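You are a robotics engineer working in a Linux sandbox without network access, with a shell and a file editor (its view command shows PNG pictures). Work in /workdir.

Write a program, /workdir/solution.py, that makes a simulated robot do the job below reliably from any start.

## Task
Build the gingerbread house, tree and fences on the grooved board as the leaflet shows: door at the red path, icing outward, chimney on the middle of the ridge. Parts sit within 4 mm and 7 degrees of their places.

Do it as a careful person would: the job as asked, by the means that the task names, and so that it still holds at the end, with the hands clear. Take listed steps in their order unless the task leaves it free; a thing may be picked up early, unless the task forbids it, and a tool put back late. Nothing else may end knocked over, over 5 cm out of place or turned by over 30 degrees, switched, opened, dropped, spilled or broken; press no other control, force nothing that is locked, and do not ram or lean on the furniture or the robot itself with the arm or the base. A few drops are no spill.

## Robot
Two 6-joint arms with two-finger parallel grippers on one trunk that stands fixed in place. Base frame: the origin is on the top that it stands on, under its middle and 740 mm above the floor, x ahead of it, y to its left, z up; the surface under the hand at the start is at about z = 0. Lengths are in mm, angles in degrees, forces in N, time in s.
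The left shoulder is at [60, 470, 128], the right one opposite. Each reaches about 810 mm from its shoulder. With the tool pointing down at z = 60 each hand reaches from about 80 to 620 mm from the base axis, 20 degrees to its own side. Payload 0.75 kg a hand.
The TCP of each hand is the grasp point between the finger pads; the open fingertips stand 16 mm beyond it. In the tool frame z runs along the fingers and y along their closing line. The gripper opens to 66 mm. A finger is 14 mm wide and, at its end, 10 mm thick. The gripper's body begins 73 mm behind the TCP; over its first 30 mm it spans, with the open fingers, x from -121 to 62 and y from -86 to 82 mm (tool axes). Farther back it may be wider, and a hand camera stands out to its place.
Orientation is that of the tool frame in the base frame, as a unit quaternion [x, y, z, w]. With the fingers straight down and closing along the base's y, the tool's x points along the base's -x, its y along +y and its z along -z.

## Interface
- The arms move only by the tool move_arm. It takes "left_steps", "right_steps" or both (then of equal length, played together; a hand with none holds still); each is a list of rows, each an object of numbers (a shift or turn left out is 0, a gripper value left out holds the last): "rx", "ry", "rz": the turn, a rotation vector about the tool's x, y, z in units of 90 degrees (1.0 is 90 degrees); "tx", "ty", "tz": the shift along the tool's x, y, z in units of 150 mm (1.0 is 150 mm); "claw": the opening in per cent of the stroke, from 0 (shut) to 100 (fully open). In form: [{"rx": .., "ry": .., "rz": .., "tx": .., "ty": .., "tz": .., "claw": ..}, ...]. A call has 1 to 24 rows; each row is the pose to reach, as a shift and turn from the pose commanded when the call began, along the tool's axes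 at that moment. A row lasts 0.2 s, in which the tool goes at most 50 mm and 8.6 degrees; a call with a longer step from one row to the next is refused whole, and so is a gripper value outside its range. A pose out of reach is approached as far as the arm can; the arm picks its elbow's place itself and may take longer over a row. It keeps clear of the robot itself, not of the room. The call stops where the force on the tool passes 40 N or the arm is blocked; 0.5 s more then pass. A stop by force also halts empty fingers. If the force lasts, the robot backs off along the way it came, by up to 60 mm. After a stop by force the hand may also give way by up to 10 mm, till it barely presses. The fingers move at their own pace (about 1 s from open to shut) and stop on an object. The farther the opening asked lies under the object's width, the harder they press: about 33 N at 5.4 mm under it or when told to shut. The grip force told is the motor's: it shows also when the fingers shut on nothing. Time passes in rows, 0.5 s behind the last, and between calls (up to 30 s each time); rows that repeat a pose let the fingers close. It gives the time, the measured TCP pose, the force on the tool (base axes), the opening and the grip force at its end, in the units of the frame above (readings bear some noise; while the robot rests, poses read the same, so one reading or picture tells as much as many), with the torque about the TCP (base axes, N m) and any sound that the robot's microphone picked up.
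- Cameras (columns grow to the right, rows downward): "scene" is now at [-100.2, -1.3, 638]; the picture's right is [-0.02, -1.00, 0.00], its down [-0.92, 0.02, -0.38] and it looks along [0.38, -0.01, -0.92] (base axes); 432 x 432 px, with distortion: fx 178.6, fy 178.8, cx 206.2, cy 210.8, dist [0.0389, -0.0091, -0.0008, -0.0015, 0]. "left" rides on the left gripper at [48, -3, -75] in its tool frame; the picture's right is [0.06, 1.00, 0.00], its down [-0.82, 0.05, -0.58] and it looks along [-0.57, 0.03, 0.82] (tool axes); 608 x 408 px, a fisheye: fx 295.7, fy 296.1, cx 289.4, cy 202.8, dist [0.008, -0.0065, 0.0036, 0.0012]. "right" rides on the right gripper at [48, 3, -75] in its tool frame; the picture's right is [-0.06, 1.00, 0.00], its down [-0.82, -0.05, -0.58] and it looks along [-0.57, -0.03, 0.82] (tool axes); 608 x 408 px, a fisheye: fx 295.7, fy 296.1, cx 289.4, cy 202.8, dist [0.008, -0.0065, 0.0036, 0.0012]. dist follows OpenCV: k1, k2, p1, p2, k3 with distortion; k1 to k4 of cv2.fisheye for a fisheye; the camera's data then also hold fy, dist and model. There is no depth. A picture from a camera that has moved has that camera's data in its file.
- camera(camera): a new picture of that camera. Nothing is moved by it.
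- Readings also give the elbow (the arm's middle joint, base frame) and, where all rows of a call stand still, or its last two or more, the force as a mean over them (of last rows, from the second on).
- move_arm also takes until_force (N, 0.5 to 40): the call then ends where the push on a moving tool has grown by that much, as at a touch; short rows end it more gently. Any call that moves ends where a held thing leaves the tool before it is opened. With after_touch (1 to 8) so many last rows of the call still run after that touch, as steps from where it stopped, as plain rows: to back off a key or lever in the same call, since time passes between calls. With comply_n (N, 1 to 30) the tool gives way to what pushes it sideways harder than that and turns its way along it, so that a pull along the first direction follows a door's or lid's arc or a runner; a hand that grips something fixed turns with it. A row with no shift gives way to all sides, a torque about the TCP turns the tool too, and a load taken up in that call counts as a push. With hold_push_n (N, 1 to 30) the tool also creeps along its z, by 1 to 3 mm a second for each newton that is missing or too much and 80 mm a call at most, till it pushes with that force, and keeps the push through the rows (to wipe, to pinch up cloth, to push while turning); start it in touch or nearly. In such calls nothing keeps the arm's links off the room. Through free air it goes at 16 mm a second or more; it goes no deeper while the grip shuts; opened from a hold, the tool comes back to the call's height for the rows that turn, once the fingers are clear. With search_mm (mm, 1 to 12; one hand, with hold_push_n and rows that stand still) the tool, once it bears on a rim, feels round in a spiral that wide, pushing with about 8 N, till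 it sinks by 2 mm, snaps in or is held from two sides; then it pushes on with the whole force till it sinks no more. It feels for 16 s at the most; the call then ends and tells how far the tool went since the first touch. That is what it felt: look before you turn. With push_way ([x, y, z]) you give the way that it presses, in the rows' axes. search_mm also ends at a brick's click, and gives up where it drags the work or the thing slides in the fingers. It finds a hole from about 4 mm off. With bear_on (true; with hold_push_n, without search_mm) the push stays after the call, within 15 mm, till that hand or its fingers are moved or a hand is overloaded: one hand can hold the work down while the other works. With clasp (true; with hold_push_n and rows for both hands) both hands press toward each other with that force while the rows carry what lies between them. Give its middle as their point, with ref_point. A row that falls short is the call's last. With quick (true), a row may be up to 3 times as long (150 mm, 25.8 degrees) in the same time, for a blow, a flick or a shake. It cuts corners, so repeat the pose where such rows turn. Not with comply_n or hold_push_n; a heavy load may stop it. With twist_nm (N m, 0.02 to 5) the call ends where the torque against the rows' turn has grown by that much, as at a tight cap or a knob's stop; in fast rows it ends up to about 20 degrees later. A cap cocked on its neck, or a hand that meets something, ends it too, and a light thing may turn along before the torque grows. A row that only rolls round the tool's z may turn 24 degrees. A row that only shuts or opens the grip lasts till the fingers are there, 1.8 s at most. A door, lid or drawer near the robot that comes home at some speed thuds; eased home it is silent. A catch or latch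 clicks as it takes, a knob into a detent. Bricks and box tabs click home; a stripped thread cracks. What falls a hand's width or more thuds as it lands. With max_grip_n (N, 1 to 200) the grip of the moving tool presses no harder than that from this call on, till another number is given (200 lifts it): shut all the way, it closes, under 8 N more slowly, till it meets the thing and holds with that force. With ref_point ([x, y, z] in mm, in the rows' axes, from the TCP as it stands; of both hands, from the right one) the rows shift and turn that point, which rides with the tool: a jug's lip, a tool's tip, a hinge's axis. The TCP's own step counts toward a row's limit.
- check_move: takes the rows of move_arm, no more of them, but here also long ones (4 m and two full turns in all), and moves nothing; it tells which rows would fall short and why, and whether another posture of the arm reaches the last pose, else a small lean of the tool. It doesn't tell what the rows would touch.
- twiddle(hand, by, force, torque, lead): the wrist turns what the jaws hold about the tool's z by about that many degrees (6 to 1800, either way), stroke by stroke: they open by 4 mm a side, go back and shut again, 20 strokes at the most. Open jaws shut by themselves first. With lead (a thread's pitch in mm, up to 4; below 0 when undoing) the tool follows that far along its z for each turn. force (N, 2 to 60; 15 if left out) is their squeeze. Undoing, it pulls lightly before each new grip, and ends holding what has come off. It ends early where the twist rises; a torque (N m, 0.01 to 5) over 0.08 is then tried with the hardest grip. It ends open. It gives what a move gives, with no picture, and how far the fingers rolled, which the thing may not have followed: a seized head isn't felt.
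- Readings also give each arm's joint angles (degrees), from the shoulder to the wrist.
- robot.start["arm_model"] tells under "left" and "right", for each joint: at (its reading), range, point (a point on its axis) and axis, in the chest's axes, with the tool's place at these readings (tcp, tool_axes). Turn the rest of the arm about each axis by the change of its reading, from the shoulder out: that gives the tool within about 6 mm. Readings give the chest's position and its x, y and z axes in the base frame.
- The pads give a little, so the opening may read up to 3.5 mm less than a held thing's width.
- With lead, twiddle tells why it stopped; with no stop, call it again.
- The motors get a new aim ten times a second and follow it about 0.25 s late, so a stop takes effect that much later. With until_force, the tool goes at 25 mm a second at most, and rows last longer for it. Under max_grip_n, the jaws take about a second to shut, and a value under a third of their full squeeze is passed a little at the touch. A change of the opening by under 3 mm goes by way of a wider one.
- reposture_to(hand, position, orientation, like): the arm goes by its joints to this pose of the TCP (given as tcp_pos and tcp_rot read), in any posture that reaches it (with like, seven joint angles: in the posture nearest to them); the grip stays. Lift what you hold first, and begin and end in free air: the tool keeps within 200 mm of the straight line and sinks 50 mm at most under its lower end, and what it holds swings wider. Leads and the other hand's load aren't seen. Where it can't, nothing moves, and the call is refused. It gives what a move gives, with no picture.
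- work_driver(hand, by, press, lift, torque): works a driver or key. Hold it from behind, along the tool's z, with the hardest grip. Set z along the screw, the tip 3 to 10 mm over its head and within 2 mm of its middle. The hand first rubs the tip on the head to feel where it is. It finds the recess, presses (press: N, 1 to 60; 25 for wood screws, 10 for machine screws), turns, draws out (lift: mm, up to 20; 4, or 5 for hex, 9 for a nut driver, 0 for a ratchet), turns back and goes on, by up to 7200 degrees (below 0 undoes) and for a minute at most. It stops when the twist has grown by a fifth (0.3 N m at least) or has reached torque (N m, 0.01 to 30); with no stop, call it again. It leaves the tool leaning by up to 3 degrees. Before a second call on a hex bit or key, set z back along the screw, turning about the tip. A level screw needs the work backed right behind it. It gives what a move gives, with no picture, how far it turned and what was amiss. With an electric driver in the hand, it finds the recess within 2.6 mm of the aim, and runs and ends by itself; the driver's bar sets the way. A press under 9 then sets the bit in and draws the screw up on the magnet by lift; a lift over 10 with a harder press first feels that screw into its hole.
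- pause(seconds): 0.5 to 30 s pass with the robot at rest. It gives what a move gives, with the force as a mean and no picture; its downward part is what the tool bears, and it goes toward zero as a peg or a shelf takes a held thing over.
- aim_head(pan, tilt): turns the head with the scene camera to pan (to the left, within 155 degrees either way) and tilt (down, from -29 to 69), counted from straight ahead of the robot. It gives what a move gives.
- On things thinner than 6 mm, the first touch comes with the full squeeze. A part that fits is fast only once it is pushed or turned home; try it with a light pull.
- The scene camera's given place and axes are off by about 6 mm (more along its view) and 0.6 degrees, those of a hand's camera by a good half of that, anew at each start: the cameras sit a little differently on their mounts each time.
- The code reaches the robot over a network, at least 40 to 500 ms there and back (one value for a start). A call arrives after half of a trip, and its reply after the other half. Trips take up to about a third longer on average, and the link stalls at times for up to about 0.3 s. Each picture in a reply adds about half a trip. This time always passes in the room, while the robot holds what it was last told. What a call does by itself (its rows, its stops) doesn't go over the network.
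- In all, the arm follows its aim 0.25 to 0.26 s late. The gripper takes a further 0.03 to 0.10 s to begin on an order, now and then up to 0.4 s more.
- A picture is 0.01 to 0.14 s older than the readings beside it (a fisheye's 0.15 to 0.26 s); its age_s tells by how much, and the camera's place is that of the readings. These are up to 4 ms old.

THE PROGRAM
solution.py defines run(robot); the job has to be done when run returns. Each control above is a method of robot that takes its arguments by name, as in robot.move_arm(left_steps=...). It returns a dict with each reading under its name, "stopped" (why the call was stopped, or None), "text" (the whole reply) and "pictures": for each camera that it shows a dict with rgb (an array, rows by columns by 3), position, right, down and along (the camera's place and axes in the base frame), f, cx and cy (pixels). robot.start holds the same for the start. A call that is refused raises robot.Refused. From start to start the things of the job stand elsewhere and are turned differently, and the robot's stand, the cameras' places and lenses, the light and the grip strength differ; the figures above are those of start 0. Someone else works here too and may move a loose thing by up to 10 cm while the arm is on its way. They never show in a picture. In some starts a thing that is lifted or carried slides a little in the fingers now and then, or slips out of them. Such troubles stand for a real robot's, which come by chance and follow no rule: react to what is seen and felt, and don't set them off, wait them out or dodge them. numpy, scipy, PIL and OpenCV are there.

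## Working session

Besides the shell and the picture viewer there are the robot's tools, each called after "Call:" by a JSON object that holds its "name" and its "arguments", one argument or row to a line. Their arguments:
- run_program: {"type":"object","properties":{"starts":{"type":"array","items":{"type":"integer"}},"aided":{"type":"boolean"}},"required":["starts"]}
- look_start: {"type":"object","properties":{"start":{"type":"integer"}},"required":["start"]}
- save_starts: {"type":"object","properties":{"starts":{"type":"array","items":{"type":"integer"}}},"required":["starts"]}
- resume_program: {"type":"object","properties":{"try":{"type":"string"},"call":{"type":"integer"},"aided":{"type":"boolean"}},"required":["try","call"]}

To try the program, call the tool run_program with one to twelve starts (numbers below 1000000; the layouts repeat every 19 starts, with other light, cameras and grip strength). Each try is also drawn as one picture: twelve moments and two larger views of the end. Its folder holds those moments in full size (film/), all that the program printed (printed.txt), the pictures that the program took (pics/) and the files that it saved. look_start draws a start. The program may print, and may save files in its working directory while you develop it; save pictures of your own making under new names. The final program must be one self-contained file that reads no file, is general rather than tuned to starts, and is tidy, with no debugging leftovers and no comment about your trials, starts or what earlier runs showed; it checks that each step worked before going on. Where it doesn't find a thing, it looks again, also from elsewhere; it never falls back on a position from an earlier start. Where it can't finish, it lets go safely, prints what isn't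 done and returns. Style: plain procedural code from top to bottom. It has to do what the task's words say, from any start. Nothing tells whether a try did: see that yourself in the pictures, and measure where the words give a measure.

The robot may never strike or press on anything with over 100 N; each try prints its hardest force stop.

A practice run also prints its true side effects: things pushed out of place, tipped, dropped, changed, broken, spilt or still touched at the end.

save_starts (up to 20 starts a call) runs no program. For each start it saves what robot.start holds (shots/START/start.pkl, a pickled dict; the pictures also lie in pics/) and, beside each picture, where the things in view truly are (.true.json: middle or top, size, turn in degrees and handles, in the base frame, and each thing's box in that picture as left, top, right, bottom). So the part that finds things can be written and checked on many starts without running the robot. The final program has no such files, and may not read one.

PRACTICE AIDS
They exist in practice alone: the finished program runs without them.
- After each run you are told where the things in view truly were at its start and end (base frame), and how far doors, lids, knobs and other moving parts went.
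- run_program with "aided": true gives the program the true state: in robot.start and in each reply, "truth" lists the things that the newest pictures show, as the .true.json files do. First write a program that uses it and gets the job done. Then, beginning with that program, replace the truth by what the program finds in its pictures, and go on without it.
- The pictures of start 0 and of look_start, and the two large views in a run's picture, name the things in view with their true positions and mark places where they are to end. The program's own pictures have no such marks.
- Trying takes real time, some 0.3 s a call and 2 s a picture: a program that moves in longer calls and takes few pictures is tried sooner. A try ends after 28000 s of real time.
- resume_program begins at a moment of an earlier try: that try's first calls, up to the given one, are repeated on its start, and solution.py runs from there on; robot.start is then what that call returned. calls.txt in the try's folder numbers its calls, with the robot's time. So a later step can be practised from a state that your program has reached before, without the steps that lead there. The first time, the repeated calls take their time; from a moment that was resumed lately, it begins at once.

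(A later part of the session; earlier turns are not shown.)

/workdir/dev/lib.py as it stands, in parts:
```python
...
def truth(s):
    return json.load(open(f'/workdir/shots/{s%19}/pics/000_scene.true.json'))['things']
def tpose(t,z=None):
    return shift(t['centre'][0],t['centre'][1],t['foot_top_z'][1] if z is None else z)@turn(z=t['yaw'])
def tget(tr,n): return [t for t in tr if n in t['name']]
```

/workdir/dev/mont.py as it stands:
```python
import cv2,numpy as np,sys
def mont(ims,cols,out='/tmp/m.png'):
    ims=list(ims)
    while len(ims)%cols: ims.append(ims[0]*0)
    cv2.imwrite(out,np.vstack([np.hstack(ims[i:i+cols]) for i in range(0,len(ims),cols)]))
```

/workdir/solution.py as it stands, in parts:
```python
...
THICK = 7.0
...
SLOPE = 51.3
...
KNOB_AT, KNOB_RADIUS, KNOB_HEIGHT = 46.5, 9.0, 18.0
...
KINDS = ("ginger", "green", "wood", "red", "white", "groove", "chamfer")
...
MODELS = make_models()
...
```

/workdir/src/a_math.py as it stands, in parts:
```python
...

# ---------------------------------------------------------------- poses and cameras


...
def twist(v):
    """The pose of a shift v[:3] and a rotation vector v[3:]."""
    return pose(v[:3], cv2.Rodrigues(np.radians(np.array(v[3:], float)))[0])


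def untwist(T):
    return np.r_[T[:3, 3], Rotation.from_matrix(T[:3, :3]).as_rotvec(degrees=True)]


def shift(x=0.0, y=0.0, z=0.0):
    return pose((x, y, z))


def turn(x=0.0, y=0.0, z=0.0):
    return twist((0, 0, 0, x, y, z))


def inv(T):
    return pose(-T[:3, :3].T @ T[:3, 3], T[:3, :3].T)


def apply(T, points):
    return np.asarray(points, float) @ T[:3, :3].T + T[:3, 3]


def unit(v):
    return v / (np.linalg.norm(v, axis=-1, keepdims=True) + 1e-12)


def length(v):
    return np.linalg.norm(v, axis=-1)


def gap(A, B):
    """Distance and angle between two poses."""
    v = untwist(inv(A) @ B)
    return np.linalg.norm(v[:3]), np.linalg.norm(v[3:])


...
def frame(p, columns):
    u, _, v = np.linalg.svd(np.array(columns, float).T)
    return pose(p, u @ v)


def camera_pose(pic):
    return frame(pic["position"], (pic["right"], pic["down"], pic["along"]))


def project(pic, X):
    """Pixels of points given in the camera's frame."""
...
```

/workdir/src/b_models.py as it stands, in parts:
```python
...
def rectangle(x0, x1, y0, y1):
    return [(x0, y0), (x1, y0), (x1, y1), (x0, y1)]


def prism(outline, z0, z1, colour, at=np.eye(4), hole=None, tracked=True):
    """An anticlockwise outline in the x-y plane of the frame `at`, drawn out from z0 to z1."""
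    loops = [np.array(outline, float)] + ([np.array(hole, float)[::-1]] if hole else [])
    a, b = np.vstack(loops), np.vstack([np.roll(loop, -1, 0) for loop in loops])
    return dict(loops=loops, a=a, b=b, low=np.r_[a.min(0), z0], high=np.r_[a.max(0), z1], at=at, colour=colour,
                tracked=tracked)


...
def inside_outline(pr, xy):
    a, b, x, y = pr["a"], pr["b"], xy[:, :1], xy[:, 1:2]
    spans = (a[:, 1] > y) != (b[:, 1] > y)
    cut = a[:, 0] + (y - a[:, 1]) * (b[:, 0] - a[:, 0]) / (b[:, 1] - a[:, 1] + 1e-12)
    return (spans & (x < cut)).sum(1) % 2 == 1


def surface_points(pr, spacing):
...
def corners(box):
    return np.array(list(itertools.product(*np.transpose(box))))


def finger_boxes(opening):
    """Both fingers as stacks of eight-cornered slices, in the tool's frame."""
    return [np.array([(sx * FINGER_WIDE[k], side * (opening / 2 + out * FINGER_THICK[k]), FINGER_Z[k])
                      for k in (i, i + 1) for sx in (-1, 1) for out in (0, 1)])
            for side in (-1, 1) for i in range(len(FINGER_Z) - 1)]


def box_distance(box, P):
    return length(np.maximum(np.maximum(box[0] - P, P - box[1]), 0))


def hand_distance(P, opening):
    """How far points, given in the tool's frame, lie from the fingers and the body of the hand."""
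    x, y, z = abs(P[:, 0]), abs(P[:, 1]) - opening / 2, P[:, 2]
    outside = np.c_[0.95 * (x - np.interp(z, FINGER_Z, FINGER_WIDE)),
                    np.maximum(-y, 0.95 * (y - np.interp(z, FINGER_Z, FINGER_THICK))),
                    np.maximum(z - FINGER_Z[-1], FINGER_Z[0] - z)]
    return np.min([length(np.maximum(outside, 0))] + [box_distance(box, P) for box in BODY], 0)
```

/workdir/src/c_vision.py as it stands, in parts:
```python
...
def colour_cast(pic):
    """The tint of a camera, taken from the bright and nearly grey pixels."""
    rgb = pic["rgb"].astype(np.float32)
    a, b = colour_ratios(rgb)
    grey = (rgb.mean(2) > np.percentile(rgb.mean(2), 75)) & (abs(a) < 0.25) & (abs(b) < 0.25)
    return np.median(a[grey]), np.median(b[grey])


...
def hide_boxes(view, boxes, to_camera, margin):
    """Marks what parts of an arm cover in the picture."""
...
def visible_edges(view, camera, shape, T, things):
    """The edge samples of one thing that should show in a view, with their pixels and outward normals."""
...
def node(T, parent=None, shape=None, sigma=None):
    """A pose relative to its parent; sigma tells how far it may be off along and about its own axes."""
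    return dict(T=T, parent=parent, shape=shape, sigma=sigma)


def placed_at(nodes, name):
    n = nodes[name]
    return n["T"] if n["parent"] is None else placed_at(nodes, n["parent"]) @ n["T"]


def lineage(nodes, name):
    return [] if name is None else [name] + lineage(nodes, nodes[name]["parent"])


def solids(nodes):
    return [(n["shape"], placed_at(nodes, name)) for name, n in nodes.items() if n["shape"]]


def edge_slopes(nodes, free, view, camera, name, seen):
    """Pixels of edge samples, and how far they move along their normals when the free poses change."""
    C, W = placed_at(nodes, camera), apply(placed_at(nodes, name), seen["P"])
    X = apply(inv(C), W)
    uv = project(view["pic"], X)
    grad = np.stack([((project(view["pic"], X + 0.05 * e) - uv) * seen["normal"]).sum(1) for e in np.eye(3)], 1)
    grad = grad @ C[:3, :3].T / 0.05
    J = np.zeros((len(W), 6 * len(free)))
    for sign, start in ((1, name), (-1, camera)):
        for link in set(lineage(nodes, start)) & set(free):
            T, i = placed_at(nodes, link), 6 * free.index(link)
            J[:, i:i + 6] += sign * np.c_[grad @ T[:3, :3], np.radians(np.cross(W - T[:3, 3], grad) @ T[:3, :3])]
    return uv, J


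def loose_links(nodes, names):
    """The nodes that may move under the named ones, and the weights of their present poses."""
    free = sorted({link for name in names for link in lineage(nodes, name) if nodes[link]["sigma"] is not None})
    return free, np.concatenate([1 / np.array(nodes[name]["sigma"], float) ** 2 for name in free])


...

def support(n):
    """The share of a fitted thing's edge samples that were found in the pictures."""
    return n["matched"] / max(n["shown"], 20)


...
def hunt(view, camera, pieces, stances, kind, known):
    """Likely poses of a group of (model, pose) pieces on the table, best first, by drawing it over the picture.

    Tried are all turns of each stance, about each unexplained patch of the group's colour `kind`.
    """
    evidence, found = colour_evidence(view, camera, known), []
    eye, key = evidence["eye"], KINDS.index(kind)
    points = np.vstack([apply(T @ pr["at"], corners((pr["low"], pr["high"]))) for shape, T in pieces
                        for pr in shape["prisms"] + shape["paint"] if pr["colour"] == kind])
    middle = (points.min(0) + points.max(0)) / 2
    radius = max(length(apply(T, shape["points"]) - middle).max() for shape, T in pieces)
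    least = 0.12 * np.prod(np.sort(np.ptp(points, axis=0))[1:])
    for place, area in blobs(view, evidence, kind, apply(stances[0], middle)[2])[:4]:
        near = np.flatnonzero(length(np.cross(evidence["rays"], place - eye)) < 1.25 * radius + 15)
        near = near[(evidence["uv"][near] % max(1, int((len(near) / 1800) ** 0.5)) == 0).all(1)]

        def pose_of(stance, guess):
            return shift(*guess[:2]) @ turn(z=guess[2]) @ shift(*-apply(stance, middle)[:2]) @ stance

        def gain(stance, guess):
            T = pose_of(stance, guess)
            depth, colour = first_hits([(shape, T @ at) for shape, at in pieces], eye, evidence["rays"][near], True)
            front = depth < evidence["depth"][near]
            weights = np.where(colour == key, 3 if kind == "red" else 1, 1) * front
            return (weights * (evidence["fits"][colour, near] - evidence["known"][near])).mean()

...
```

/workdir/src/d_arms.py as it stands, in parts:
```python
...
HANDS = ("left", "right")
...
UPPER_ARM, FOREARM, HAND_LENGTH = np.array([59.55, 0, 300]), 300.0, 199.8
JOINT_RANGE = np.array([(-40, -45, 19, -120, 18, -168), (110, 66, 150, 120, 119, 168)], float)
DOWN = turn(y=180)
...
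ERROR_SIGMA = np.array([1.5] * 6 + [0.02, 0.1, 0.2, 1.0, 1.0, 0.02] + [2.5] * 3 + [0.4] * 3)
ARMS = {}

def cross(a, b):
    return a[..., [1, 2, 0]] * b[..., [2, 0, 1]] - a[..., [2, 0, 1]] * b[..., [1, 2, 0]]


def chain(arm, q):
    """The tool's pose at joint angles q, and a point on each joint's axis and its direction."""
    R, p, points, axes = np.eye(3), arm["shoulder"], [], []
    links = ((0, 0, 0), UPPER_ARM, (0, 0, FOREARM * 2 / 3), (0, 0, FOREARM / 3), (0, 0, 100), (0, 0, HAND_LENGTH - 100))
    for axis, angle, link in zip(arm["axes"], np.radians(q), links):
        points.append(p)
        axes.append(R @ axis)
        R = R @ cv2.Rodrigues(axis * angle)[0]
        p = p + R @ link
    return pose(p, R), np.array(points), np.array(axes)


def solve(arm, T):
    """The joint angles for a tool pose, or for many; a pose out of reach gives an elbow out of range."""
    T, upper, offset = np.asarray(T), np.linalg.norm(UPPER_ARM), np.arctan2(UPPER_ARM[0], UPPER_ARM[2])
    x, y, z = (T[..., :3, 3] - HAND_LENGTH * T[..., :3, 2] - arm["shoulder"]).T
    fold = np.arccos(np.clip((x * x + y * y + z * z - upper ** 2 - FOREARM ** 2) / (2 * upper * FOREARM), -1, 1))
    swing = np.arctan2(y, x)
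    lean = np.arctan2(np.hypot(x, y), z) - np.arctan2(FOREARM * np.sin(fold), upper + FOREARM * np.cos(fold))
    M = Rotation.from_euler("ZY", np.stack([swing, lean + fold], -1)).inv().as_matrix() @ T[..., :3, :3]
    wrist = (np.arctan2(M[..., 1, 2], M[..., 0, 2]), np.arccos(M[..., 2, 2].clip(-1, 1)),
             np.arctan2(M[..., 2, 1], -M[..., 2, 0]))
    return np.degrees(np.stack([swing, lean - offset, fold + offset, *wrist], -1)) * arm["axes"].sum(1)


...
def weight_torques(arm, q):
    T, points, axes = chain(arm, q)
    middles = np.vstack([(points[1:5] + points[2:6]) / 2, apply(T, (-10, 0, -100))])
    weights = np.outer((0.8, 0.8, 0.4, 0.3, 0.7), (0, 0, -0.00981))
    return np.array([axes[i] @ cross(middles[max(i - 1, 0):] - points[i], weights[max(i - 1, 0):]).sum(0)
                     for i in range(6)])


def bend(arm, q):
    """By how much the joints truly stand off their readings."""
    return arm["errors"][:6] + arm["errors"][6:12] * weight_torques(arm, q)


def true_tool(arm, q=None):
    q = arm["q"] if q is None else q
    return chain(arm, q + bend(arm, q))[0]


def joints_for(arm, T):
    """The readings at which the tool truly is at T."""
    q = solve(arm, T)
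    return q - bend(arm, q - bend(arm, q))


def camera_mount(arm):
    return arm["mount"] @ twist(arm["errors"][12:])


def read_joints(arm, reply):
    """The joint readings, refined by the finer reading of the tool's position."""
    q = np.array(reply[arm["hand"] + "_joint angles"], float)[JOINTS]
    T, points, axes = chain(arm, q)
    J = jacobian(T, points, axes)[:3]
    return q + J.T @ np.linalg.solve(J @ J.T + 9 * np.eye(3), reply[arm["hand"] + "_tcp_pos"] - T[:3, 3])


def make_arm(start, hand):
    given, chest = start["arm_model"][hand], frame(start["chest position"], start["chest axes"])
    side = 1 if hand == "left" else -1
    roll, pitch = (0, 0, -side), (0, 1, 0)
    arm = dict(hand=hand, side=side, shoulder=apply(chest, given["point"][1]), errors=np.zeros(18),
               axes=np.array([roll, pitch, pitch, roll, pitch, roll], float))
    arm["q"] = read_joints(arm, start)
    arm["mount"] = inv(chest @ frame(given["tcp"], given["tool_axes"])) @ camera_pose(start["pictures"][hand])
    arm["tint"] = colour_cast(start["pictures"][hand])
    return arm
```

View /tmp/m.png

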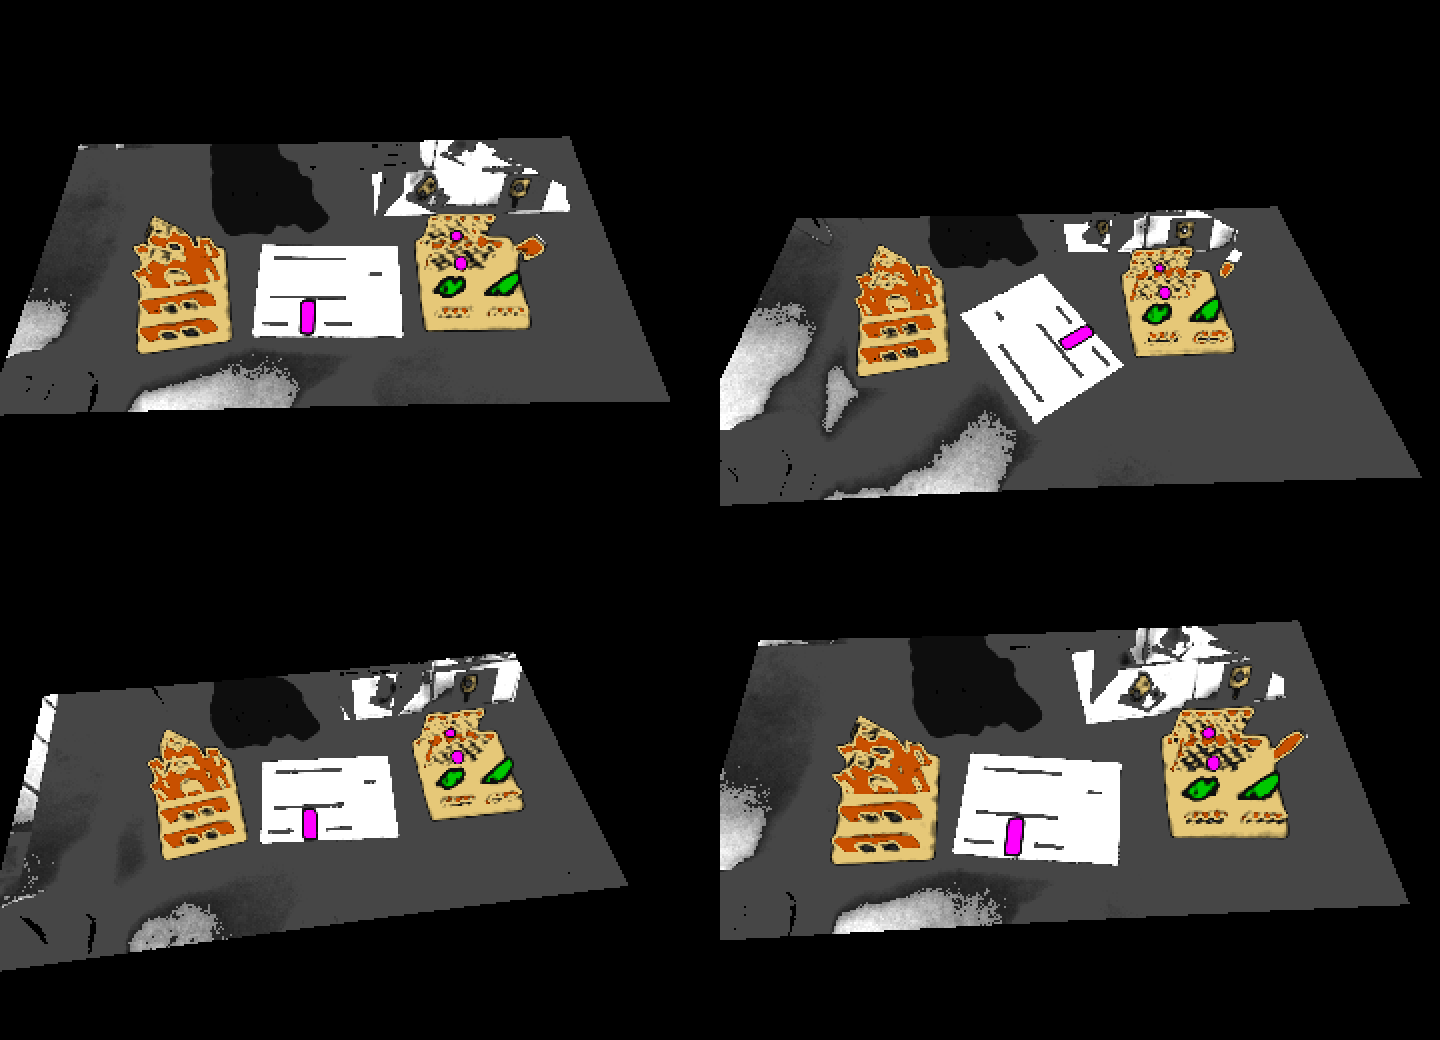

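```bash
cd /workdir && python3 - <<'E'
s=open('/workdir/src/c_vision.py').read()
a=s.index('def edge_slopes'); b=s.index('def loose_links')
s=s[:a]+'''def link_slopes(nodes, free, points, ways, name, other):
    """How far points of one node move along `ways`, against another node, when the free poses change."""
    J = np.zeros((len(points), 6 * len(free)))
    for sign, start in ((1, name), (-1, other)):
        for link in set(lineage(nodes, start)) & set(free):
            T, i = placed_at(nodes, link), 6 * free.index(link)
            J[:, i:i + 6] += sign * np.c_[ways @ T[:3, :3], np.radians(cross(points - T[:3, 3], ways) @ T[:3, :3])]
    return J


def edge_slopes(nodes, free, view, camera, name, seen):
    """Pixels of edge samples, and how far they move along their normals when the free poses change."""
    C, points = placed_at(nodes, camera), apply(placed_at(nodes, name), seen["P"])
    X = apply(inv(C), points)
    uv = project(view["pic"], X)
    ways = np.stack([((project(view["pic"], X + 0.05 * e) - uv) * seen["normal"]).sum(1) for e in np.eye(3)], 1)
    return uv, link_slopes(nodes, free, points, ways @ C[:3, :3].T / 0.05, name, camera)


'''+s[b:]
s=s.replace('''def support(n):''','''def foreseen_error(nodes, view, camera, tracked, other):
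    """By how many mm the first tracked thing's place against another node would be in doubt after such a view."""
    free, stiffness = loose_links(nodes, [*tracked, camera])
    data, things, count = np.diag(stiffness), solids(nodes), []
    for name in tracked:
        seen = visible_edges(view, placed_at(nodes, camera), nodes[name]["shape"], placed_at(nodes, name), things)
        J = edge_slopes(nodes, free, view, camera, name, seen)[1]
        data += J.T @ J
        count.append(len(J))
    points = np.repeat(apply(placed_at(nodes, tracked[0]), corners(nodes[tracked[0]]["shape"]["box"])), 3, 0)
    J = link_slopes(nodes, free, points, np.tile(np.eye(3), (8, 1)), tracked[0], other)
    return np.sqrt(np.trace(J @ np.linalg.solve(data, J.T)) / 8) + 15 / (count[0] + 1)


def support(n):''')
s=s.replace('np.cross(evidence["rays"], place - eye)','cross(evidence["rays"], place - eye)')
s=s.replace('''weights = np.where(colour == key, 3 if kind == "red" else 1, 1) * front''','''weights = np.where(np.isin(colour, (KINDS.index("red"), KINDS.index("green"))), 3, 1) * front''').replace('''    eye, key = evidence["eye"], KINDS.index(kind)
''','''    eye = evidence["eye"]
''').replace("least = 0.12 *","least = 0.03 *")
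open('/workdir/src/c_vision.py','w').write(s)

s=open('/workdir/src/a_math.py').read()
s=s.replace('''def gap(A, B):''','''def cross(a, b):
    return a[..., [1, 2, 0]] * b[..., [2, 0, 1]] - a[..., [2, 0, 1]] * b[..., [1, 2, 0]]


def gap(A, B):''')
s=s.replace('''# ---------------------------------------------------------------- poses and cameras
''','''
class Trouble(Exception):
    """A step did not work."""


# ---------------------------------------------------------------- poses and cameras
''')
open('/workdir/src/a_math.py','w').write(s)

s=open('/workdir/src/d_arms.py').read()
a=s.index('def cross'); b=s.index('def chain')
s=s[:a]+s[b:]
s=s.replace('''    fold = np.arccos(np.clip((x * x + y * y + z * z - upper ** 2 - FOREARM ** 2) / (2 * upper * FOREARM), -1, 1))
''','''    cosine = (x * x + y * y + z * z - upper ** 2 - FOREARM ** 2) / (2 * upper * FOREARM)
    fold = np.where(cosine < 1, np.arccos(cosine.clip(-1, 1)), -1)
''')
s=s.replace("JOINT_RANGE = np.array([(-40, -45, 19, -120, 18, -168), (110, 66, 150, 120, 119, 168)], float)","JOINT_RANGE = np.array([(-45, -45, 17, -125, 12, -171), (120, 67, 155, 125, 121, 171)], float)")
a=s.index('def make_arm')
s=s[:a]+'''def leeway(q):
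    """By how many degrees joint angles lie within their ranges; the stretched elbow counts less."""
    return np.minimum((q - JOINT_RANGE[0]) * (1, 1, 0.4, 1, 0.5, 1), JOINT_RANGE[1] - q).min(-1)


def make_arm(robot, hand):
    start, side = robot.start, 1 if hand == "left" else -1
    given, chest = start["arm_model"][hand], frame(start["chest position"], start["chest axes"])
    roll, pitch = (0, 0, -side), (0, 1, 0)
    return dict(robot=robot, hand=hand, side=side, other=HANDS[hand == "left"], errors=np.zeros(18), sightings=[],
                shoulder=apply(chest, given["point"][1]), axes=np.array([roll, pitch, pitch, roll, pitch, roll], float),
                mount=inv(chest @ frame(given["tcp"], given["tool_axes"])) @ camera_pose(start["pictures"][hand]),
                tint=colour_cast(start["pictures"][hand]))


def adjust(arms, board):
    """Fits the arms' errors and the board's place to all sightings; gives the board's pose and the misfit."""
    def misses(x):
        T, rows = board @ twist((x[0], x[1], 0, 0, 0, x[2])), [x[:3] / 50]
        for arm, errors in zip(arms, x[3:].reshape(-1, 18)):
            arm["errors"] = errors
            rows.append(errors / ERROR_SIGMA)
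            rows += [weight @ untwist(inv(true_tool(arm, q) @ camera_mount(arm) @ seen) @ T)
                     for q, seen, weight in arm["sightings"]]
        return np.concatenate(rows)

    x = least_squares(misses, np.concatenate([np.zeros(3)] + [arm["errors"] for arm in arms]), method="lm",
                      diff_step=1e-4, ftol=1e-3).x
    return board @ twist((x[0], x[1], 0, 0, 0, x[2])), np.sqrt(np.mean(misses(x) ** 2))
'''
s=s.replace('''    x = least_squares(misses, np.concatenate([np.zeros(3)] + [arm["errors"] for arm in arms]), method="lm",
                      diff_step=1e-4, ftol=1e-3).x
''','''    x = least_squares(misses, np.concatenate([np.zeros(3)] + [arm["errors"] for arm in arms]), ftol=1e-3).x
''')
open('/workdir/src/d_arms.py','w').write(s)
E
cat > src/e_motion.py <<'E'
# ---------------------------------------------------------------- moving the soft arms

GIVE = np.array([0, 0.118, 0.102, 0.3, 0.3, 0])  # degrees of sag per N m
FRICTION = np.array([0.09, 0.16, 0.03, 0.17, 0.24, 0.11])  # degrees by which a moving joint trails
SCATTER = np.array([0.13, 0.2, 0.25, 0.13, 0.2, 0.17])  # degrees by which it stops off its aim
ROW_KEYS, ROW_UNITS = ("tx", "ty", "tz", "rx", "ry", "rz"), np.array([150, 150, 150, 90, 90, 90])
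STROKE = 66.0
WORLD = {}


def slack(arm, q):
    """How far the commands must lie from the readings to bear the arm, and how much more to move a joint."""
    torques = weight_torques(arm, q)
    return -GIVE * torques, FRICTION + 0.06 * abs(torques)


def take_readings(reply):
    for hand, arm in ARMS.items():
        arm.update(q=read_joints(arm, reply), opening=reply[hand + "_gripper_width"])
        WORLD[hand] = node(true_tool(arm))


def take_control(arm, start):
    """Lifts the hand a little to a stated pose, so that the commanded pose is known."""
    x, y, z = map(float, start[arm["hand"] + "_tcp_pos"])
    take_readings(arm["robot"].reposture_to(hand=arm["hand"], position=[x, y, z + 20], orientation=[0, 1, 0, 0]))
    arm["command"] = solve(arm, shift(x, y, z + 20) @ DOWN)


def send(arm, commands, opening=None):
    """Plays joint commands as rows."""
    steps = [arm["command"]]
    for q in commands:
        distance, angle = gap(chain(arm, steps[-1])[0], chain(arm, q)[0])
        steps += list(np.linspace(steps[-1], q, 2 + int(max(distance / 46, angle / 8)))[1:])
    claw = {} if opening is None else {"claw": float(np.clip(100 * opening / STROKE, 0, 100))}
    for first in range(1, len(steps), 24):
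        back, batch = inv(chain(arm, arm["command"])[0]), steps[first:first + 24]
        rows = [dict(zip(ROW_KEYS, (untwist(back @ chain(arm, q)[0]) / ROW_UNITS).tolist()), **claw) for q in batch]
        reply = arm["robot"].move_arm(**{arm["hand"] + "_steps": rows})
        take_readings(reply)
        arm["command"] = arm["q"] if reply["stopped"] else batch[-1]
        if reply["stopped"]:
            raise Trouble(f"the {arm['hand']} arm was stopped: {reply['stopped']}")


def set_opening(arm, opening):
    send(arm, [arm["command"]], opening)


def follow(arm, path, opening=None):
    """Leads the readings along joint angles, one for each row, making up for sag and friction."""
    path = np.vstack([arm["q"], *path])
    ways = np.sign(np.diff(path, axis=0)) * (np.ptp(path, axis=0) > 0.1)
    commands = [q + sag + way * friction for q, way in zip(path[1:], ways) for sag, friction in [slack(arm, q)]]
    send(arm, commands + commands[-1:], opening)


def eased(rows):
    """Shares of a way that would take so many rows at full speed, with a soft start and end."""
    count = int(np.ceil(min(rows + 3, np.sqrt(12 * rows) + (rows > 3) * rows)))
    middles = np.arange(max(count, 2)) + 0.5
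    speeds = np.minimum(np.minimum(middles, middles[::-1]), 3)
    return np.cumsum(speeds) / speeds.sum()


def glide(arm, q, opening=None):
    """Goes to joint angles on a line in joint space."""
    start, poses = arm["q"], [chain(arm, p)[0] for p in np.linspace(arm["q"], q, 5)]
    rows = max(4 * np.max([np.divide(gap(A, B), (38, 7)) for A, B in zip(poses, poses[1:])]), abs(q - start).max() / 8)
    ends = np.linspace(start, q, 2 + int(rows / 19))
    for a, b in zip(ends, ends[1:]):
        follow(arm, [a + (b - a) * u for u in eased(rows / (len(ends) - 1))], opening)


def reach_for(arm, T):
    q = joints_for(arm, T)
    if leeway(q) < 0:
        raise Trouble(f"a pose is out of the {arm['hand']} arm's reach")
    return q


def slide(arm, T, speed=12):
    """Goes straight to a tool pose, by so many mm a row."""
    start = true_tool(arm)
    way = untwist(inv(start) @ T)
    rows = max(length(way[:3]) / speed, length(way[3:]) / 4)
    follow(arm, [reach_for(arm, start @ twist(way * u)) for u in eased(rows)])


def aim_error(arm, T, points):
    """How points of the tool must shift for it to be at T, the weights of these shifts, and the joints' effect."""
    now, pivots, axes = chain(arm, arm["q"] + bend(arm, arm["q"]))
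    points = np.vstack([points, (0, 0, -100), (0, 50, -100)])
    weights = np.tile((1, 1, 0.45), (len(points), 1))
    weights[-2:] *= 0.15
    at = apply(now, points)
    J = np.radians(cross(axes[:, None], at[None] - pivots[:, None])) * weights
    return ((apply(T, points) - at) * weights).ravel(), J.reshape(6, -1).T


def nudge(arm, T, points):
    """A small step toward a tool pose, by those joints alone that bring the points nearer than they scatter."""
    error, J = aim_error(arm, T, points)
    choices = []
    for used in itertools.product((0, 1), repeat=6):
        A = J * used
        step = np.linalg.solve(A.T @ A + 0.5 * np.eye(6), A.T @ error)
        choices.append((((error - A @ step) ** 2).sum() + 0.5 * (step ** 2).sum() + ((A * SCATTER) ** 2).sum() / 2, step))
    step = min(choices[1:], key=lambda choice: choice[0])[1]
    if leeway(arm["q"] + step) < -1:
        raise Trouble(f"a pose is out of the {arm['hand']} arm's reach")
    (sag, friction), way = slack(arm, arm["q"]), np.sign(step)
    strain = arm["command"] - arm["q"] - sag
    pull = np.where(way == 0, strain.clip(-0.7 * friction, 0.7 * friction),
                    way * (way * strain).clip(friction, friction + 0.5))
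    send(arm, [arm["q"] + sag + pull + step * u for u in (0.3, 0.75, 1)])


def settle(arm, T, points, tolerance):
    """Brings points of the tool to where they lie with the tool at T; tells how far off they stay."""
    for tries in range(9, -1, -1):
        error = length(aim_error(arm, T, points)[0].reshape(-1, 3)).max()
        if error < tolerance * (1 if tries > 3 else 1.4) or not tries:
            return error
        if error > 6:
            slide(arm, T)
        else:
            nudge(arm, T, points)
E
cat > src/f_planning.py <<'E'
# ---------------------------------------------------------------- planning: room, ways and viewpoints

ROOM = np.array([(-150, -610, 0), (660, 610, 900)], float)
LINK_RADIUS = 45.0
BODY_POINTS = np.vstack([surface_points(prism(rectangle(a[0], b[0], a[1], b[1]), a[2], b[2], "white"), 9)
                         for a, b in BODY])
BODY_CORNERS = np.vstack([corners(box) for box in BODY])
MAST = np.c_[np.linspace((55, 0, 0), (-60, 0, 660), 30), np.full(30, 50.0)]


def held_by(hand):
    return [name for name, n in WORLD.items() if n["shape"] and hand in lineage(WORLD, name)]


def hand_points(opening):
    return np.vstack([BODY_POINTS, *finger_boxes(opening)])


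def arm_cloud(arm, q, opening):
    """An arm as balls: rows of x, y, z and radius."""
    T, pivots, _ = chain(arm, q + bend(arm, q))
    hand = apply(T, hand_points(opening))
    links = np.vstack([np.linspace(pivots[a], pivots[b], 12) for a, b in ((1, 2), (2, 4))])
    return np.vstack([np.c_[hand, np.full(len(hand), 3.0)], np.c_[links, np.full(len(links), LINK_RADIUS)]])


def thing_cloud(without=()):
    """The things and the camera's mast as balls; what is known only roughly is made larger."""
    return np.vstack([MAST] + [np.c_[apply(placed_at(WORLD, name), n["shape"]["points"]),
                                     np.full(len(n["shape"]["points"]), n.get("doubt", 0.0))]
                               for name, n in WORLD.items() if n["shape"] and name not in without])


def surroundings(arm):
    other = ARMS[arm["other"]]
    return np.vstack([thing_cloud(held_by(arm["hand"])), arm_cloud(other, other["q"], other["opening"])])


def hand_room(T, opening, cloud):
    """The gap between a hand at T and the balls of the cloud, the table and the room's bounds."""
    near = cloud[length(cloud[:, :3] - apply(T, (-20, 0, -90))) < 200 + cloud[:, 3]]
    tips = corners(((-6.5, -opening / 2 - 8, 16), (6.5, opening / 2 + 8, 16)))
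    outer = apply(T, np.vstack([BODY_CORNERS, tips]))
    return min((hand_distance(apply(inv(T), near[:, :3]), opening) - near[:, 3]).min(initial=50),
               (outer - ROOM[0]).min(), (ROOM[1] - outer).min())


def link_room(pivots, cloud):
    gaps = [pivots[4, 2] - LINK_RADIUS, (pivots[2] - ROOM[0]).min(), (ROOM[1] - pivots[2]).min()]
    for a, b in ((pivots[1], pivots[2]), (pivots[2], pivots[4])):
        along = ((cloud[:, :3] - a) @ (b - a) / length(b - a) ** 2).clip(0, 1)
        gaps.append((length(cloud[:, :3] - a - along[:, None] * (b - a)) - cloud[:, 3]).min() - LINK_RADIUS)
    return min(gaps)


def arm_room(arm, q, opening, cloud):
    """The gap between the arm, with what it holds, and the cloud."""
    T, pivots, _ = chain(arm, q + bend(arm, q))
    gaps = [hand_room(T, opening, cloud), link_room(pivots, cloud)]
    for name in held_by(arm["hand"]):
        at, box = T @ inv(WORLD[arm["hand"]]["T"]) @ placed_at(WORLD, name), WORLD[name]["shape"]["box"]
        gaps += [(box_distance(box, apply(inv(at), cloud[:, :3])) - cloud[:, 3]).min(), apply(at, corners(box))[:, 2].min()]
    return min(gaps)


def sweep(arm, a, b):
    """About how far any part of the hand or its load goes between two postures."""
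    poses = [chain(arm, q)[0] for q in np.linspace(a, b, 3)]
    return sum(np.dot(gap(A, B), (1, 2.2)) for A, B in zip(poses, poses[1:])) + abs(a - b).max()


def find_way(arm, goal, opening, margin):
    """Postures that lead to the goal through free air, or None; near the ends the margin may be as small as there."""
    cloud, start = surroundings(arm), arm["q"]
    ends = [(q, min(arm_room(arm, q, opening, cloud), margin) - 2.5) for q in (start, goal)]

    def spare(q):
        need = min([margin] + [room + 0.15 * sweep(arm, q, end) for end, room in ends])
        return arm_room(arm, q, opening, cloud) - need

    def passable(a, b):
        done, total = 0, sweep(arm, a, b) + 1e-6
        while done < total:
            room = spare(a + (b - a) * done / total)
            if room < 0:
                return False
            done += max(7, 1.5 * room)
        return True

    if passable(start, goal):
        return [goal]
    postures = [start, goal]
    for share, rise, pull in itertools.product((0, 0.25, 0.5, 0.75, 1), (0, 30, 70, 120, 180), (0, 70, 160)):
        T = true_tool(arm, start + (goal - start) * share)
        q = joints_for(arm, shift(*pull * unit((arm["shoulder"] - T[:3, 3]) * (1, 1, 0)) + (0, 0, rise)) @ T)
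        if (rise or pull) and leeway(q) > 0 and spare(q) > 0:
            postures.append(q)
    costs = length((np.array(postures)[:, None] - postures) * (1, 1, 1, 0.7, 0.7, 0.3)) + 15
    costs[0, 1], checked = 0, set()
    for _ in range(250):
        before, way = dijkstra(costs, indices=0, return_predecessors=True)[1], [1]
        if before[1] < 0:
            break
        while way[0]:
            way.insert(0, before[way[0]])
        for a, b in zip(way, way[1:]):
            if (a, b) not in checked and not passable(postures[a], postures[b]):
                costs[a, b] = costs[b, a] = 0
                break
            checked.add((a, b))
        else:
            return [postures[i] for i in way[1:]]
    return None


def rest_posture(arm):
    return solve(arm, shift(270, arm["side"] * 400, 320) @ DOWN)


def travel(arm, goal, opening=None):
    """Goes to a posture through free air; the other arm makes way if it must and can."""
    widest, other = max(arm["opening"], opening or 0), ARMS[arm["other"]]
    margin = 22 if len(arm["sightings"]) > 1 else 50
    way = find_way(arm, goal, widest, margin) or find_way(arm, goal, widest, margin / 2)
    if not way and not held_by(other["hand"]):
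        for q in find_way(other, rest_posture(other), other["opening"], 15) or []:
            glide(other, q)
        way = find_way(arm, goal, widest, margin / 2)
    if not way:
        raise Trouble(f"there is no free way for the {arm['hand']} arm")
    for q in way:
        glide(arm, q, opening)


def go_to_rest(arm):
    if abs(arm["q"] - rest_posture(arm)).max() > 8:
        travel(arm, rest_posture(arm))


def arm_boxes(arm, q, opening):
    """The corners of boxes that enclose an arm, in the base frame."""
    T, pivots, _ = chain(arm, q + bend(arm, q))
    boxes = [apply(T, box) for box in finger_boxes(opening) + [corners(box) for box in BODY]]
    balls = np.vstack([np.linspace(pivots[a], pivots[b], 7) for a, b in ((1, 2), (2, 4))])
    return boxes + [ball + corners(((-36,) * 3, (36,) * 3)) for ball in balls]


# Camera poses around a point: turn, height, distance, roll, and how far the point lies off the picture's middle.
STANDS = np.array(list(itertools.product(range(0, 360, 15), (22, 34, 46, 60), (190, 235, 290, 360),
                                         (-80, -40, 0, 40, 80), (8, 22))), float)
STAND_POSES = np.array([turn(z=a) @ turn(y=-b) @ shift(x=d) @ turn(y=-90) @ turn(z=-90 + r) @ turn(x=-off)
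                        for a, b, d, r, off in STANDS])


def blank_view(arm, camera, opening, boxes):
    """What would be hidden in a picture from that place."""
    view = dict(pic=arm["lens"], hidden=np.zeros(arm["lens"]["rgb"].shape[:2], np.uint8))
    hide_boxes(view, finger_boxes(opening), inv(camera_mount(arm)), 7)
    hide_boxes(view, boxes, inv(camera), 5)
    return view


def viewpoints(arm, nodes, tracked, other, cloud, boxes, cost, count, margin=35):
    """Postures, best first, from which the arm's camera would see the tracked things, each with the error left.

    cost(postures, stands, cameras) ranks the places; of each direction the best free one is tried.
    """
    name = tracked[0]
    cameras = shift(*apply(placed_at(nodes, name), nodes[name]["shape"]["box"].mean(0))) @ STAND_POSES
    postures = solve(arm, cameras @ inv(camera_mount(arm))) - arm["errors"][:6]
    costs = np.where(leeway(postures) > 4, cost(postures, STANDS, cameras), np.inf)
    found, tries = [], {}
    for i in np.argsort(costs)[:np.isfinite(costs).sum()]:
        direction = tuple(STANDS[i, :2])
        tries[direction] = tries.get(direction, 0) + 1
        if len(found) < count and tries[direction] < 7 and arm_room(arm, postures[i], STROKE, cloud) > margin:
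            tries[direction] = 7
            scene = dict(nodes, eye=node(cameras[i], sigma=None if other == "eye" else EYE_SIGMA))
            error = foreseen_error(scene, blank_view(arm, cameras[i], STROKE, boxes), "eye", tracked, other)
            found.append((error, costs[i], postures[i]))
    return sorted(found, key=lambda item: item[0] + 0.08 * item[1])


# ---------------------------------------------------------------- planning: grasps and hand-overs
# A grasp is the tool's pose in the part's frame, the width that it closes on, and a cost.

PAD = np.array(list(itertools.product((-5, 0, 5), (0,), (14, 8, 2.5, -4))), float)
FLIPS = (np.eye(4), turn(z=180))
PLAY, DRAW_BACK = 19.0, 38.0


def edge_grasps(shape):
    """Grasps over a plate's edge, leaning in the plate's plane."""
    slab, grasps, depths = shape["prisms"][0], [], np.arange(-110, 60, 2.0)
    middle = shape["points"][:, 2].mean()
    for tilt, across in itertools.product((0, 10, -10, 20, -20, 30, -30, 45, -45, 60, -60, 75, -75, 90, -90),
                                          range(-70, 71, 10)):
        line = shift(z=middle) @ turn(y=tilt) @ DOWN @ shift(x=across)
        pads = apply(line, PAD + np.outer(depths, (0, 0, 1))[:, None]).reshape(-1, 3)
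        cover = inside_outline(slab, pads[:, [0, 2]]).reshape(len(depths), -1).mean(1)
        first = np.argmax(cover > 0.7)
        for k in (first, first + 3, first + 7):
            if k < len(depths) and cover[k] > 0.7:
                T = line @ shift(z=depths[k])
                cost = 2 * (1 - cover[k]) + abs(apply(T, (0, 0, 8))[0]) / 40 + (tilt / 45) ** 2
                grasps += [dict(T=T @ flip, width=THICK, cost=cost) for flip in FLIPS]
    return grasps


def knob_grasps():
    """Grasps of a roof's knob with the fingertips; the hand's camera should face the icing."""
    knob = shift(0, -THICK / 2 - KNOB_HEIGHT / 2 - 2.5, KNOB_AT)
    return [dict(T=knob @ turn(y=roll) @ turn(x=lean) @ turn(z=90) @ DOWN @ FLIPS[flip] @ shift(z=-7),
                 width=2 * KNOB_RADIUS, cost=flip + ((lean - 30) / 25) ** 2 + (roll / 35) ** 2)
            for lean in (20, 25, 30, 35, 45, 60, 75, 90) for roll in (0, 15, -15, 30, -30, 45, -45) for flip in (0, 1)]


def block_grasps():
    """Grasps of the chimney, across its depth or its width."""
    return [dict(T=shift(z=height) @ turn(z=side) @ turn(y=tilt) @ DOWN @ flip @ shift(z=-back), width=width,
                 cost=side / 300 + (tilt / 50) ** 2 + back / 20 + abs(height - 38) / 20)
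            for side, width in ((0, 24.0), (90, 39.0)) for tilt in range(-90, 91, 10) for flip in FLIPS
            for height in (32, 38) for back in (2, 7, 11)]


def make_grasps(name):
    shape = MODELS[name]
    grasps = block_grasps() if name == "chimney" else edge_grasps(shape)
    if name == "roof":
        grasps = knob_grasps() + [dict(grasp, cost=grasp["cost"] + 5) for grasp in grasps]
    return grasps


def usable(arm, name, grasps, stations, most):
    """The best grasps with which the arm can hold the part at each (pose, lift) station and let go there."""
    tools = np.array([[U for T, lift in stations for U in (T @ g["T"], T @ g["T"] @ shift(z=-DRAW_BACK),
                                                           shift(z=lift) @ T @ g["T"])] for g in grasps])
    postures = (solve(arm, tools.reshape(-1, 4, 4)) - arm["errors"][:6]).reshape(len(grasps), -1, 6)
    spare, cloud = leeway(postures).min(1), thing_cloud([name])
    costs = np.array([g["cost"] for g in grasps]) + 2 * np.exp(-spare.clip(0) / 5)
    found = []
    for i in np.argsort(costs):
        if spare[i] > 3 and (len(found) < most or costs[i] < found[-1][0]):
            opening = grasps[i]["width"] + PLAY
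            room = min(hand_room(T, opening, cloud) for T in tools[i, ::3])
            room = min([room] + [hand_room(T, opening, cloud) for T in tools[i, 1::3]] * int(room > 2.5))
            if (room > 2.5 and hand_distance(apply(inv(grasps[i]["T"]), WORLD[name]["shape"]["points"]), opening).min() > 3
                    and min(link_room(chain(arm, q)[1], cloud) for q in postures[i, ::3]) > 10):
                found = sorted(found + [(costs[i] + 3 * np.exp(-room / 4), grasps[i])], key=lambda item: item[0])[:most]
    return found


MEETINGS = np.array([shift(x, y, z) @ turn(z=yaw) @ turn(x=lean) @ turn(y=tilt)
                     for x, y, z in itertools.product((240, 320), (-90, 0, 90), (260, 330))
                     for yaw in range(0, 360, 30) for lean in (0, 30, -30) for tilt in range(-90, 91, 15)])


def meeting(name, giver, given, taker, taken):
    """A pose of the part in the air at which one hand can take it from the other, or None."""
    between = inv(given["T"]) @ taken["T"]
    points = hand_points(taken["width"] + PLAY)
    for back, wide in ((0, PLAY), (DRAW_BACK / 2, 0)):
        if hand_distance(apply(between @ shift(z=-back), points), given["width"] + wide).min() < 16:
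            return None
    poses = MEETINGS @ shift(*-WORLD[name]["shape"]["box"].mean(0))
    postures = [solve(arm, poses @ grasp["T"] @ shift(z=-back)) - arm["errors"][:6]
                for arm, grasp in ((giver, given), (taker, taken)) for back in (0, DRAW_BACK)]
    scores, cloud = np.min([leeway(q) for q in postures], 0).clip(None, 18) + 15 * poses[:, 2, 2], thing_cloud([name])
    scores[np.min([leeway(q) for q in postures], 0) < 5] = -np.inf
    for i in np.argsort(-scores)[:min(25, np.isfinite(scores).sum())]:
        pivots = chain(taker, postures[2][i])[1]
        if (min(hand_room(poses[i] @ grasp["T"], STROKE, cloud) for grasp in (given, taken)) > 35
                and (box_distance(WORLD[name]["shape"]["box"], apply(inv(poses[i]), cloud[:, :3])) - cloud[:, 3]).min() > 35
                and link_room(chain(giver, postures[0][i])[1], cloud) > 30
                and link_room(pivots, np.vstack([cloud, arm_cloud(giver, postures[0][i], STROKE)])) > 30):
            return poses[i]
    return None


def plan_carry(name, grasps, goals, lift, holding=None):
    """How to bring a part to one of its goals: the goal's number and a list of (arm, grasp, meeting pose or None).

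    The first entry picks the part up, unless `holding` names the arm and the grasp that hold it already.
    """
    source, plans = [] if holding else [(placed_at(WORLD, name), 30)], []
    first_choices = [(holding[0], [holding[1]])] if holding else [(arm, grasps) for arm in ARMS.values()]
    for (arm, choices), (k, goal) in itertools.product(first_choices, enumerate(goals)):
        plans += [(cost, k, [(arm, grasp, None)]) for cost, grasp in usable(arm, name, choices, source + [(goal, lift)], 1)]
    if min([plan[0] for plan in plans], default=np.inf) > 4:
        starts = [(0, *holding)] if holding else [(cost, arm, grasp) for arm in ARMS.values()
                                                  for cost, grasp in usable(arm, name, grasps, source, 250)]
        ends = [(cost, arm, grasp, k) for arm in ARMS.values() for k, goal in enumerate(goals)
                for cost, grasp in usable(arm, name, grasps, [(goal, lift)], 20)]
        pairs = sorted(((2 + 0.3 * a[0] + b[0], a, b) for a in starts for b in ends if a[1] is not b[1]),
                       key=lambda pair: pair[0])
        for cost, (_, giver, given), (_, taker, taken, k) in pairs:
            place = meeting(name, giver, given, taker, taken)
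            if place is not None:
                plans.append((cost, k, [(giver, given, None), (taker, taken, place)]))
                break
    if not plans:
        raise Trouble(f"no grasp brings the {name} to its place")
    return min(plans, key=lambda plan: plan[0])[1:]
E
python3 - <<'E'
s=open('/workdir/src/d_arms.py').read()
s=s.replace('''tint=colour_cast(start["pictures"][hand]))''','''tint=colour_cast(start["pictures"][hand]), lens=start["pictures"][hand])''')
open('/workdir/src/d_arms.py','w').write(s)
E
cat > src/g_job.py <<'E'
# ---------------------------------------------------------------- the kit

LOOSE_SIGMA = np.array([3, 3, 1.5, 0.4, 0.4, 1.5])
SEATED_SIGMA = np.array([0.7, 0.4, 0.4, 1.5, 0.3, 0.3])
GRIP_SIGMA = np.array([3, 0.6, 3, 1, 4, 0.7])
EYE_SIGMA = np.array([2.5, 2.5, 2.5, 0.4, 0.4, 0.4])
HOUSE = shift(-40, 25, -14)
ROOF = shift(0, -60.4, 63.5) @ turn(x=SLOPE - 90) @ shift(y=-THICK / 2)
# In the leaflet's order: the model, the rack and the place in it, the place on the board, the heights above that
# place at which the part is lined up, and what it is fitted to.
PARTS = {
    "door gable": ("door gable", "wall rack", (0, 28, -12), HOUSE @ shift(y=-45), (34, 18), ()),
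    "window gable": ("window gable", "wall rack", (0, 84, -12), HOUSE @ turn(z=180) @ shift(y=-45), (34, 18), ()),
    "first wall": ("wall", "wall rack", (0, -28, -12), HOUSE @ turn(z=-90) @ shift(0, -42, 14), (96, 73, 47),
                   ("door gable", "window gable")),
    "second wall": ("wall", "wall rack", (0, -84, -12), HOUSE @ turn(z=90) @ shift(0, -42, 14), (96, 73, 47),
                    ("door gable", "window gable")),
    "first roof": ("roof", "roof rack", (-28, 26, -12), HOUSE @ turn(z=-90) @ ROOF, (30, 8),
                   ("door gable", "window gable")),
    "second roof": ("roof", "roof rack", (-28, 88, -12), HOUSE @ turn(z=90) @ ROOF, (30, 8),
                    ("door gable", "window gable")),
    "chimney": ("chimney", None, None, HOUSE @ shift(z=128), (40, 12), ("first roof", "second roof")),
    "lower tree": ("lower tree", "roof rack", (-50, -34, -12), shift(92, 35, -14), (34, 18), ()),
    "upper tree": ("upper tree", "roof rack", (50, -34, -8), shift(92, 35) @ turn(z=90), (76, 60, 35), ("lower tree",)),
    "first fence": ("fence", "roof rack", (-50, -84, -12), shift(-100, -76, -14), (34, 18), ()),
    "second fence": ("fence", "roof rack", (50, -84, -12), shift(20, -76, -14), (34, 18), ()),
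}
SAME_BOTH_WAYS = ("chimney", "upper tree")
# How the things that stand on the table may lie, and the colour by which they are sought.
LOOSE = {
    "board": ([shift(z=20)], "red"),
    "roof rack": ([shift(z=18)], "wood"),
    "wall rack": ([shift(z=18)], "wood"),
    "leaflet": ([np.eye(4)], "white"),
    "chimney": ([np.eye(4), shift(z=10.5) @ turn(x=88.4), shift(z=18) @ turn(y=88.4)], "ginger"),
}


def goals_of(name):
    return [PARTS[name][3] @ flip for flip in FLIPS[:1 + (name in SAME_BOTH_WAYS)]]
E
cat > /tmp/a.py <<'E'
exec(open('/workdir/dev/lib.py').read())
exec(open('/workdir/dev/fake.py').read())
G={m:make_grasps(m) for m in {p[0] for p in PARTS.values()}}
print({k:len(v) for k,v in G.items()})
for s in eval(sys.argv[1]):
    setup(s); t0=time.time(); out=''
    for name,(m,rack,at,goal,stages,sup) in PARTS.items():
        B=WORLD['board']['T']
        try:
            k,pl=plan_carry(name,G[m],[B@g for g in goals_of(name)],stages[0])
            out+=' '+'>'.join('%s%.0f(%.1f)'%(a['hand'][0],np.degrees(np.arccos(-((B@goals_of(name)[k]@g['T']) if i==len(pl)-1 else placed_at(WORLD,name)@g['T'])[2,2].clip(-1,1))),g['cost']) for i,(a,g,_) in enumerate(pl))
        except Trouble as e: out+=' NONE'; k=0
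        WORLD[name]=node(goals_of(name)[k],'board',MODELS[m],SEATED_SIGMA)
    print(s,out,'%.0fs'%(time.time()-t0),flush=True)
E
cat > dev/fake.py <<'E'
class FR: pass
def chimney_pose(t):
    c=np.array(t['centre'],float)
    if t['tilt']<10: return shift(c[0],c[1],0)@turn(z=t['yaw'])
    st=LOOSE['chimney'][0][1 if c[2]<15 else 2]
    return shift(c[0],c[1])@turn(z=t['yaw'])@shift(*-apply(st,(0,0,26.5))[:2])@st
def setup(s):
    r=FR(); r.start=pickle.load(open(f'/workdir/shots/{s}/start.pkl','rb')); WORLD.clear()
    for h in HANDS: ARMS[h]=make_arm(r,h)
    take_readings(r.start)
    for h,a in ARMS.items(): a['q']=rest_posture(a); WORLD[h]=node(true_tool(a)); a['sightings']=[0,0,0]
    tr=truth(s)
    for n in ('board','roof rack','wall rack'): WORLD[n]=node(tpose(tget(tr,n)[0]),None,MODELS[n],LOOSE_SIGMA)
    WORLD['leaflet']=node(tpose(tget(tr,'leaflet')[0],0),None,MODELS['leaflet']); WORLD['leaflet']['doubt']=12
    for n,(m,rack,at,*_) in PARTS.items():
        if rack: WORLD[n]=node(shift(*at),rack,MODELS[m],SEATED_SIGMA)
    c=tget(tr,'chimney') or tget(json.load(open(f'/workdir/shots/{s}/pics/000_right.true.json'))['things'],'chimney')
    WORLD['chimney']=node(chimney_pose(c[0]),None,MODELS['chimney'],LOOSE_SIGMA)
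    return r
E
export OMP_NUM_THREADS=1; (python3 /tmp/a.py "range(0,19,2)" > /tmp/o1 2>&1 &  python3 /tmp/a.py "range(1,19,2)" > /tmp/o2 2>&1; wait); cat /tmp/o1 /tmp/o2
```

```text
{'door gable': 1178, 'fence': 462, 'chimney': 456, 'window gable': 1186, 'wall': 830, 'upper tree': 430, 'lower tree': 414, 'roof': 1186}
0  l0(0.0) l10(0.1) l0(0.0) l0(0.0) r39(5.0) NONE NONE r0(0.2) r0(0.3) l45(1.3) r60(2.3)>l10(1.1) 23s
2  l20(0.2) l0(0.0) l0(0.0) l0(0.0) r47(5.6) NONE r10(0.1) r20(0.7) r45(1.5) r20(1.0) r10(1.1) 31s
4  l0(0.0) l0(0.0) l0(0.0) l0(0.0) r39(5.0) NONE r70(2.5) r10(0.3) r0(0.3) l45(1.5) NONE 23s
6  l20(0.2) NONE NONE l20(1.3) r39(5.0) NONE r10(0.1) r0(0.2) r0(0.3) NONE r20(1.0) 82s
8  l0(0.0) l0(0.0) l0(0.0) l0(0.0) r40(5.1) NONE NONE r0(0.2) r30(1.0) NONE NONE 64s
10  l0(0.0) l0(0.0) NONE l10(0.5) r43(5.3) NONE NONE r0(0.2) r30(1.0) r20(1.0) NONE 33s
12  l10(0.1) l10(0.1) l0(0.0) NONE r39(5.0) NONE r10(0.1) r0(0.2) r0(0.3) NONE r20(1.0) 29s
14  l30(0.6) l0(0.0) l0(0.0) l10(0.5) r43(5.3) NONE r10(0.1) r20(0.7) r30(1.0) r20(1.0) r20(1.0) 22s
16  l10(0.1) l10(0.1) l0(0.0) NONE r39(5.0) NONE r20(0.8) r0(0.2) r0(0.3) NONE r20(1.0) 32s
18  l0(0.0) l20(0.9) l10(0.5) l0(0.0) r39(5.0) NONE r10(0.1) r10(0.3) r0(0.3) l45(1.3) r45(1.5)>l20(1.3) 29s
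{'window gable': 1186, 'upper tree': 430, 'chimney': 456, 'door gable': 1178, 'wall': 830, 'fence': 462, 'lower tree': 414, 'roof': 1186}
1  l10(0.1) NONE NONE l20(1.3) r39(5.0) NONE r80(2.9) r0(0.2) r0(0.3) r45(2.1)>l20(1.0) r20(1.0) 51s
3  l10(0.1) l20(0.2) l0(0.0) NONE r39(5.0) NONE r10(0.1) r0(0.2) r0(0.3) r30(1.6)>l30(1.4) r20(1.0) 43s
5  l10(0.1) l20(0.2) l0(0.0) NONE r39(5.0) NONE r20(0.6) r0(0.2) r0(0.3) NONE r20(1.0) 70s
7  l20(0.2) l20(0.2) NONE l10(0.5) r43(5.2) NONE r0(0.1) r0(0.2) r0(0.3) r20(1.0) r10(0.7) 61s
9  l0(0.0) l0(0.0) l0(0.0) l0(0.0) r39(5.0) NONE r10(0.4) r0(0.2) r0(0.3) NONE NONE 31s
11  l10(0.1) l20(2.0) l0(0.0) l0(0.0) NONE NONE r20(0.7) r10(0.5) r60(2.6)>l30(1.0) r20(1.0) r45(1.8)>l20(1.0) 45s
13  l10(0.1) l0(0.0) l0(0.0) l0(0.0) r39(5.0) NONE r50(1.6) r0(0.2) r0(0.3) NONE r10(1.1) 28s
15  l0(0.0) l10(0.1) l0(0.0) l0(0.0) r39(5.0) NONE r20(0.6) r0(0.2) r0(0.3) NONE NONE 27s
17  l0(0.0) l0(0.0) l0(0.0) l0(0.0) r39(5.0) NONE r20(0.5) r0(0.2) r0(0.3) NONE NONE 23s
```

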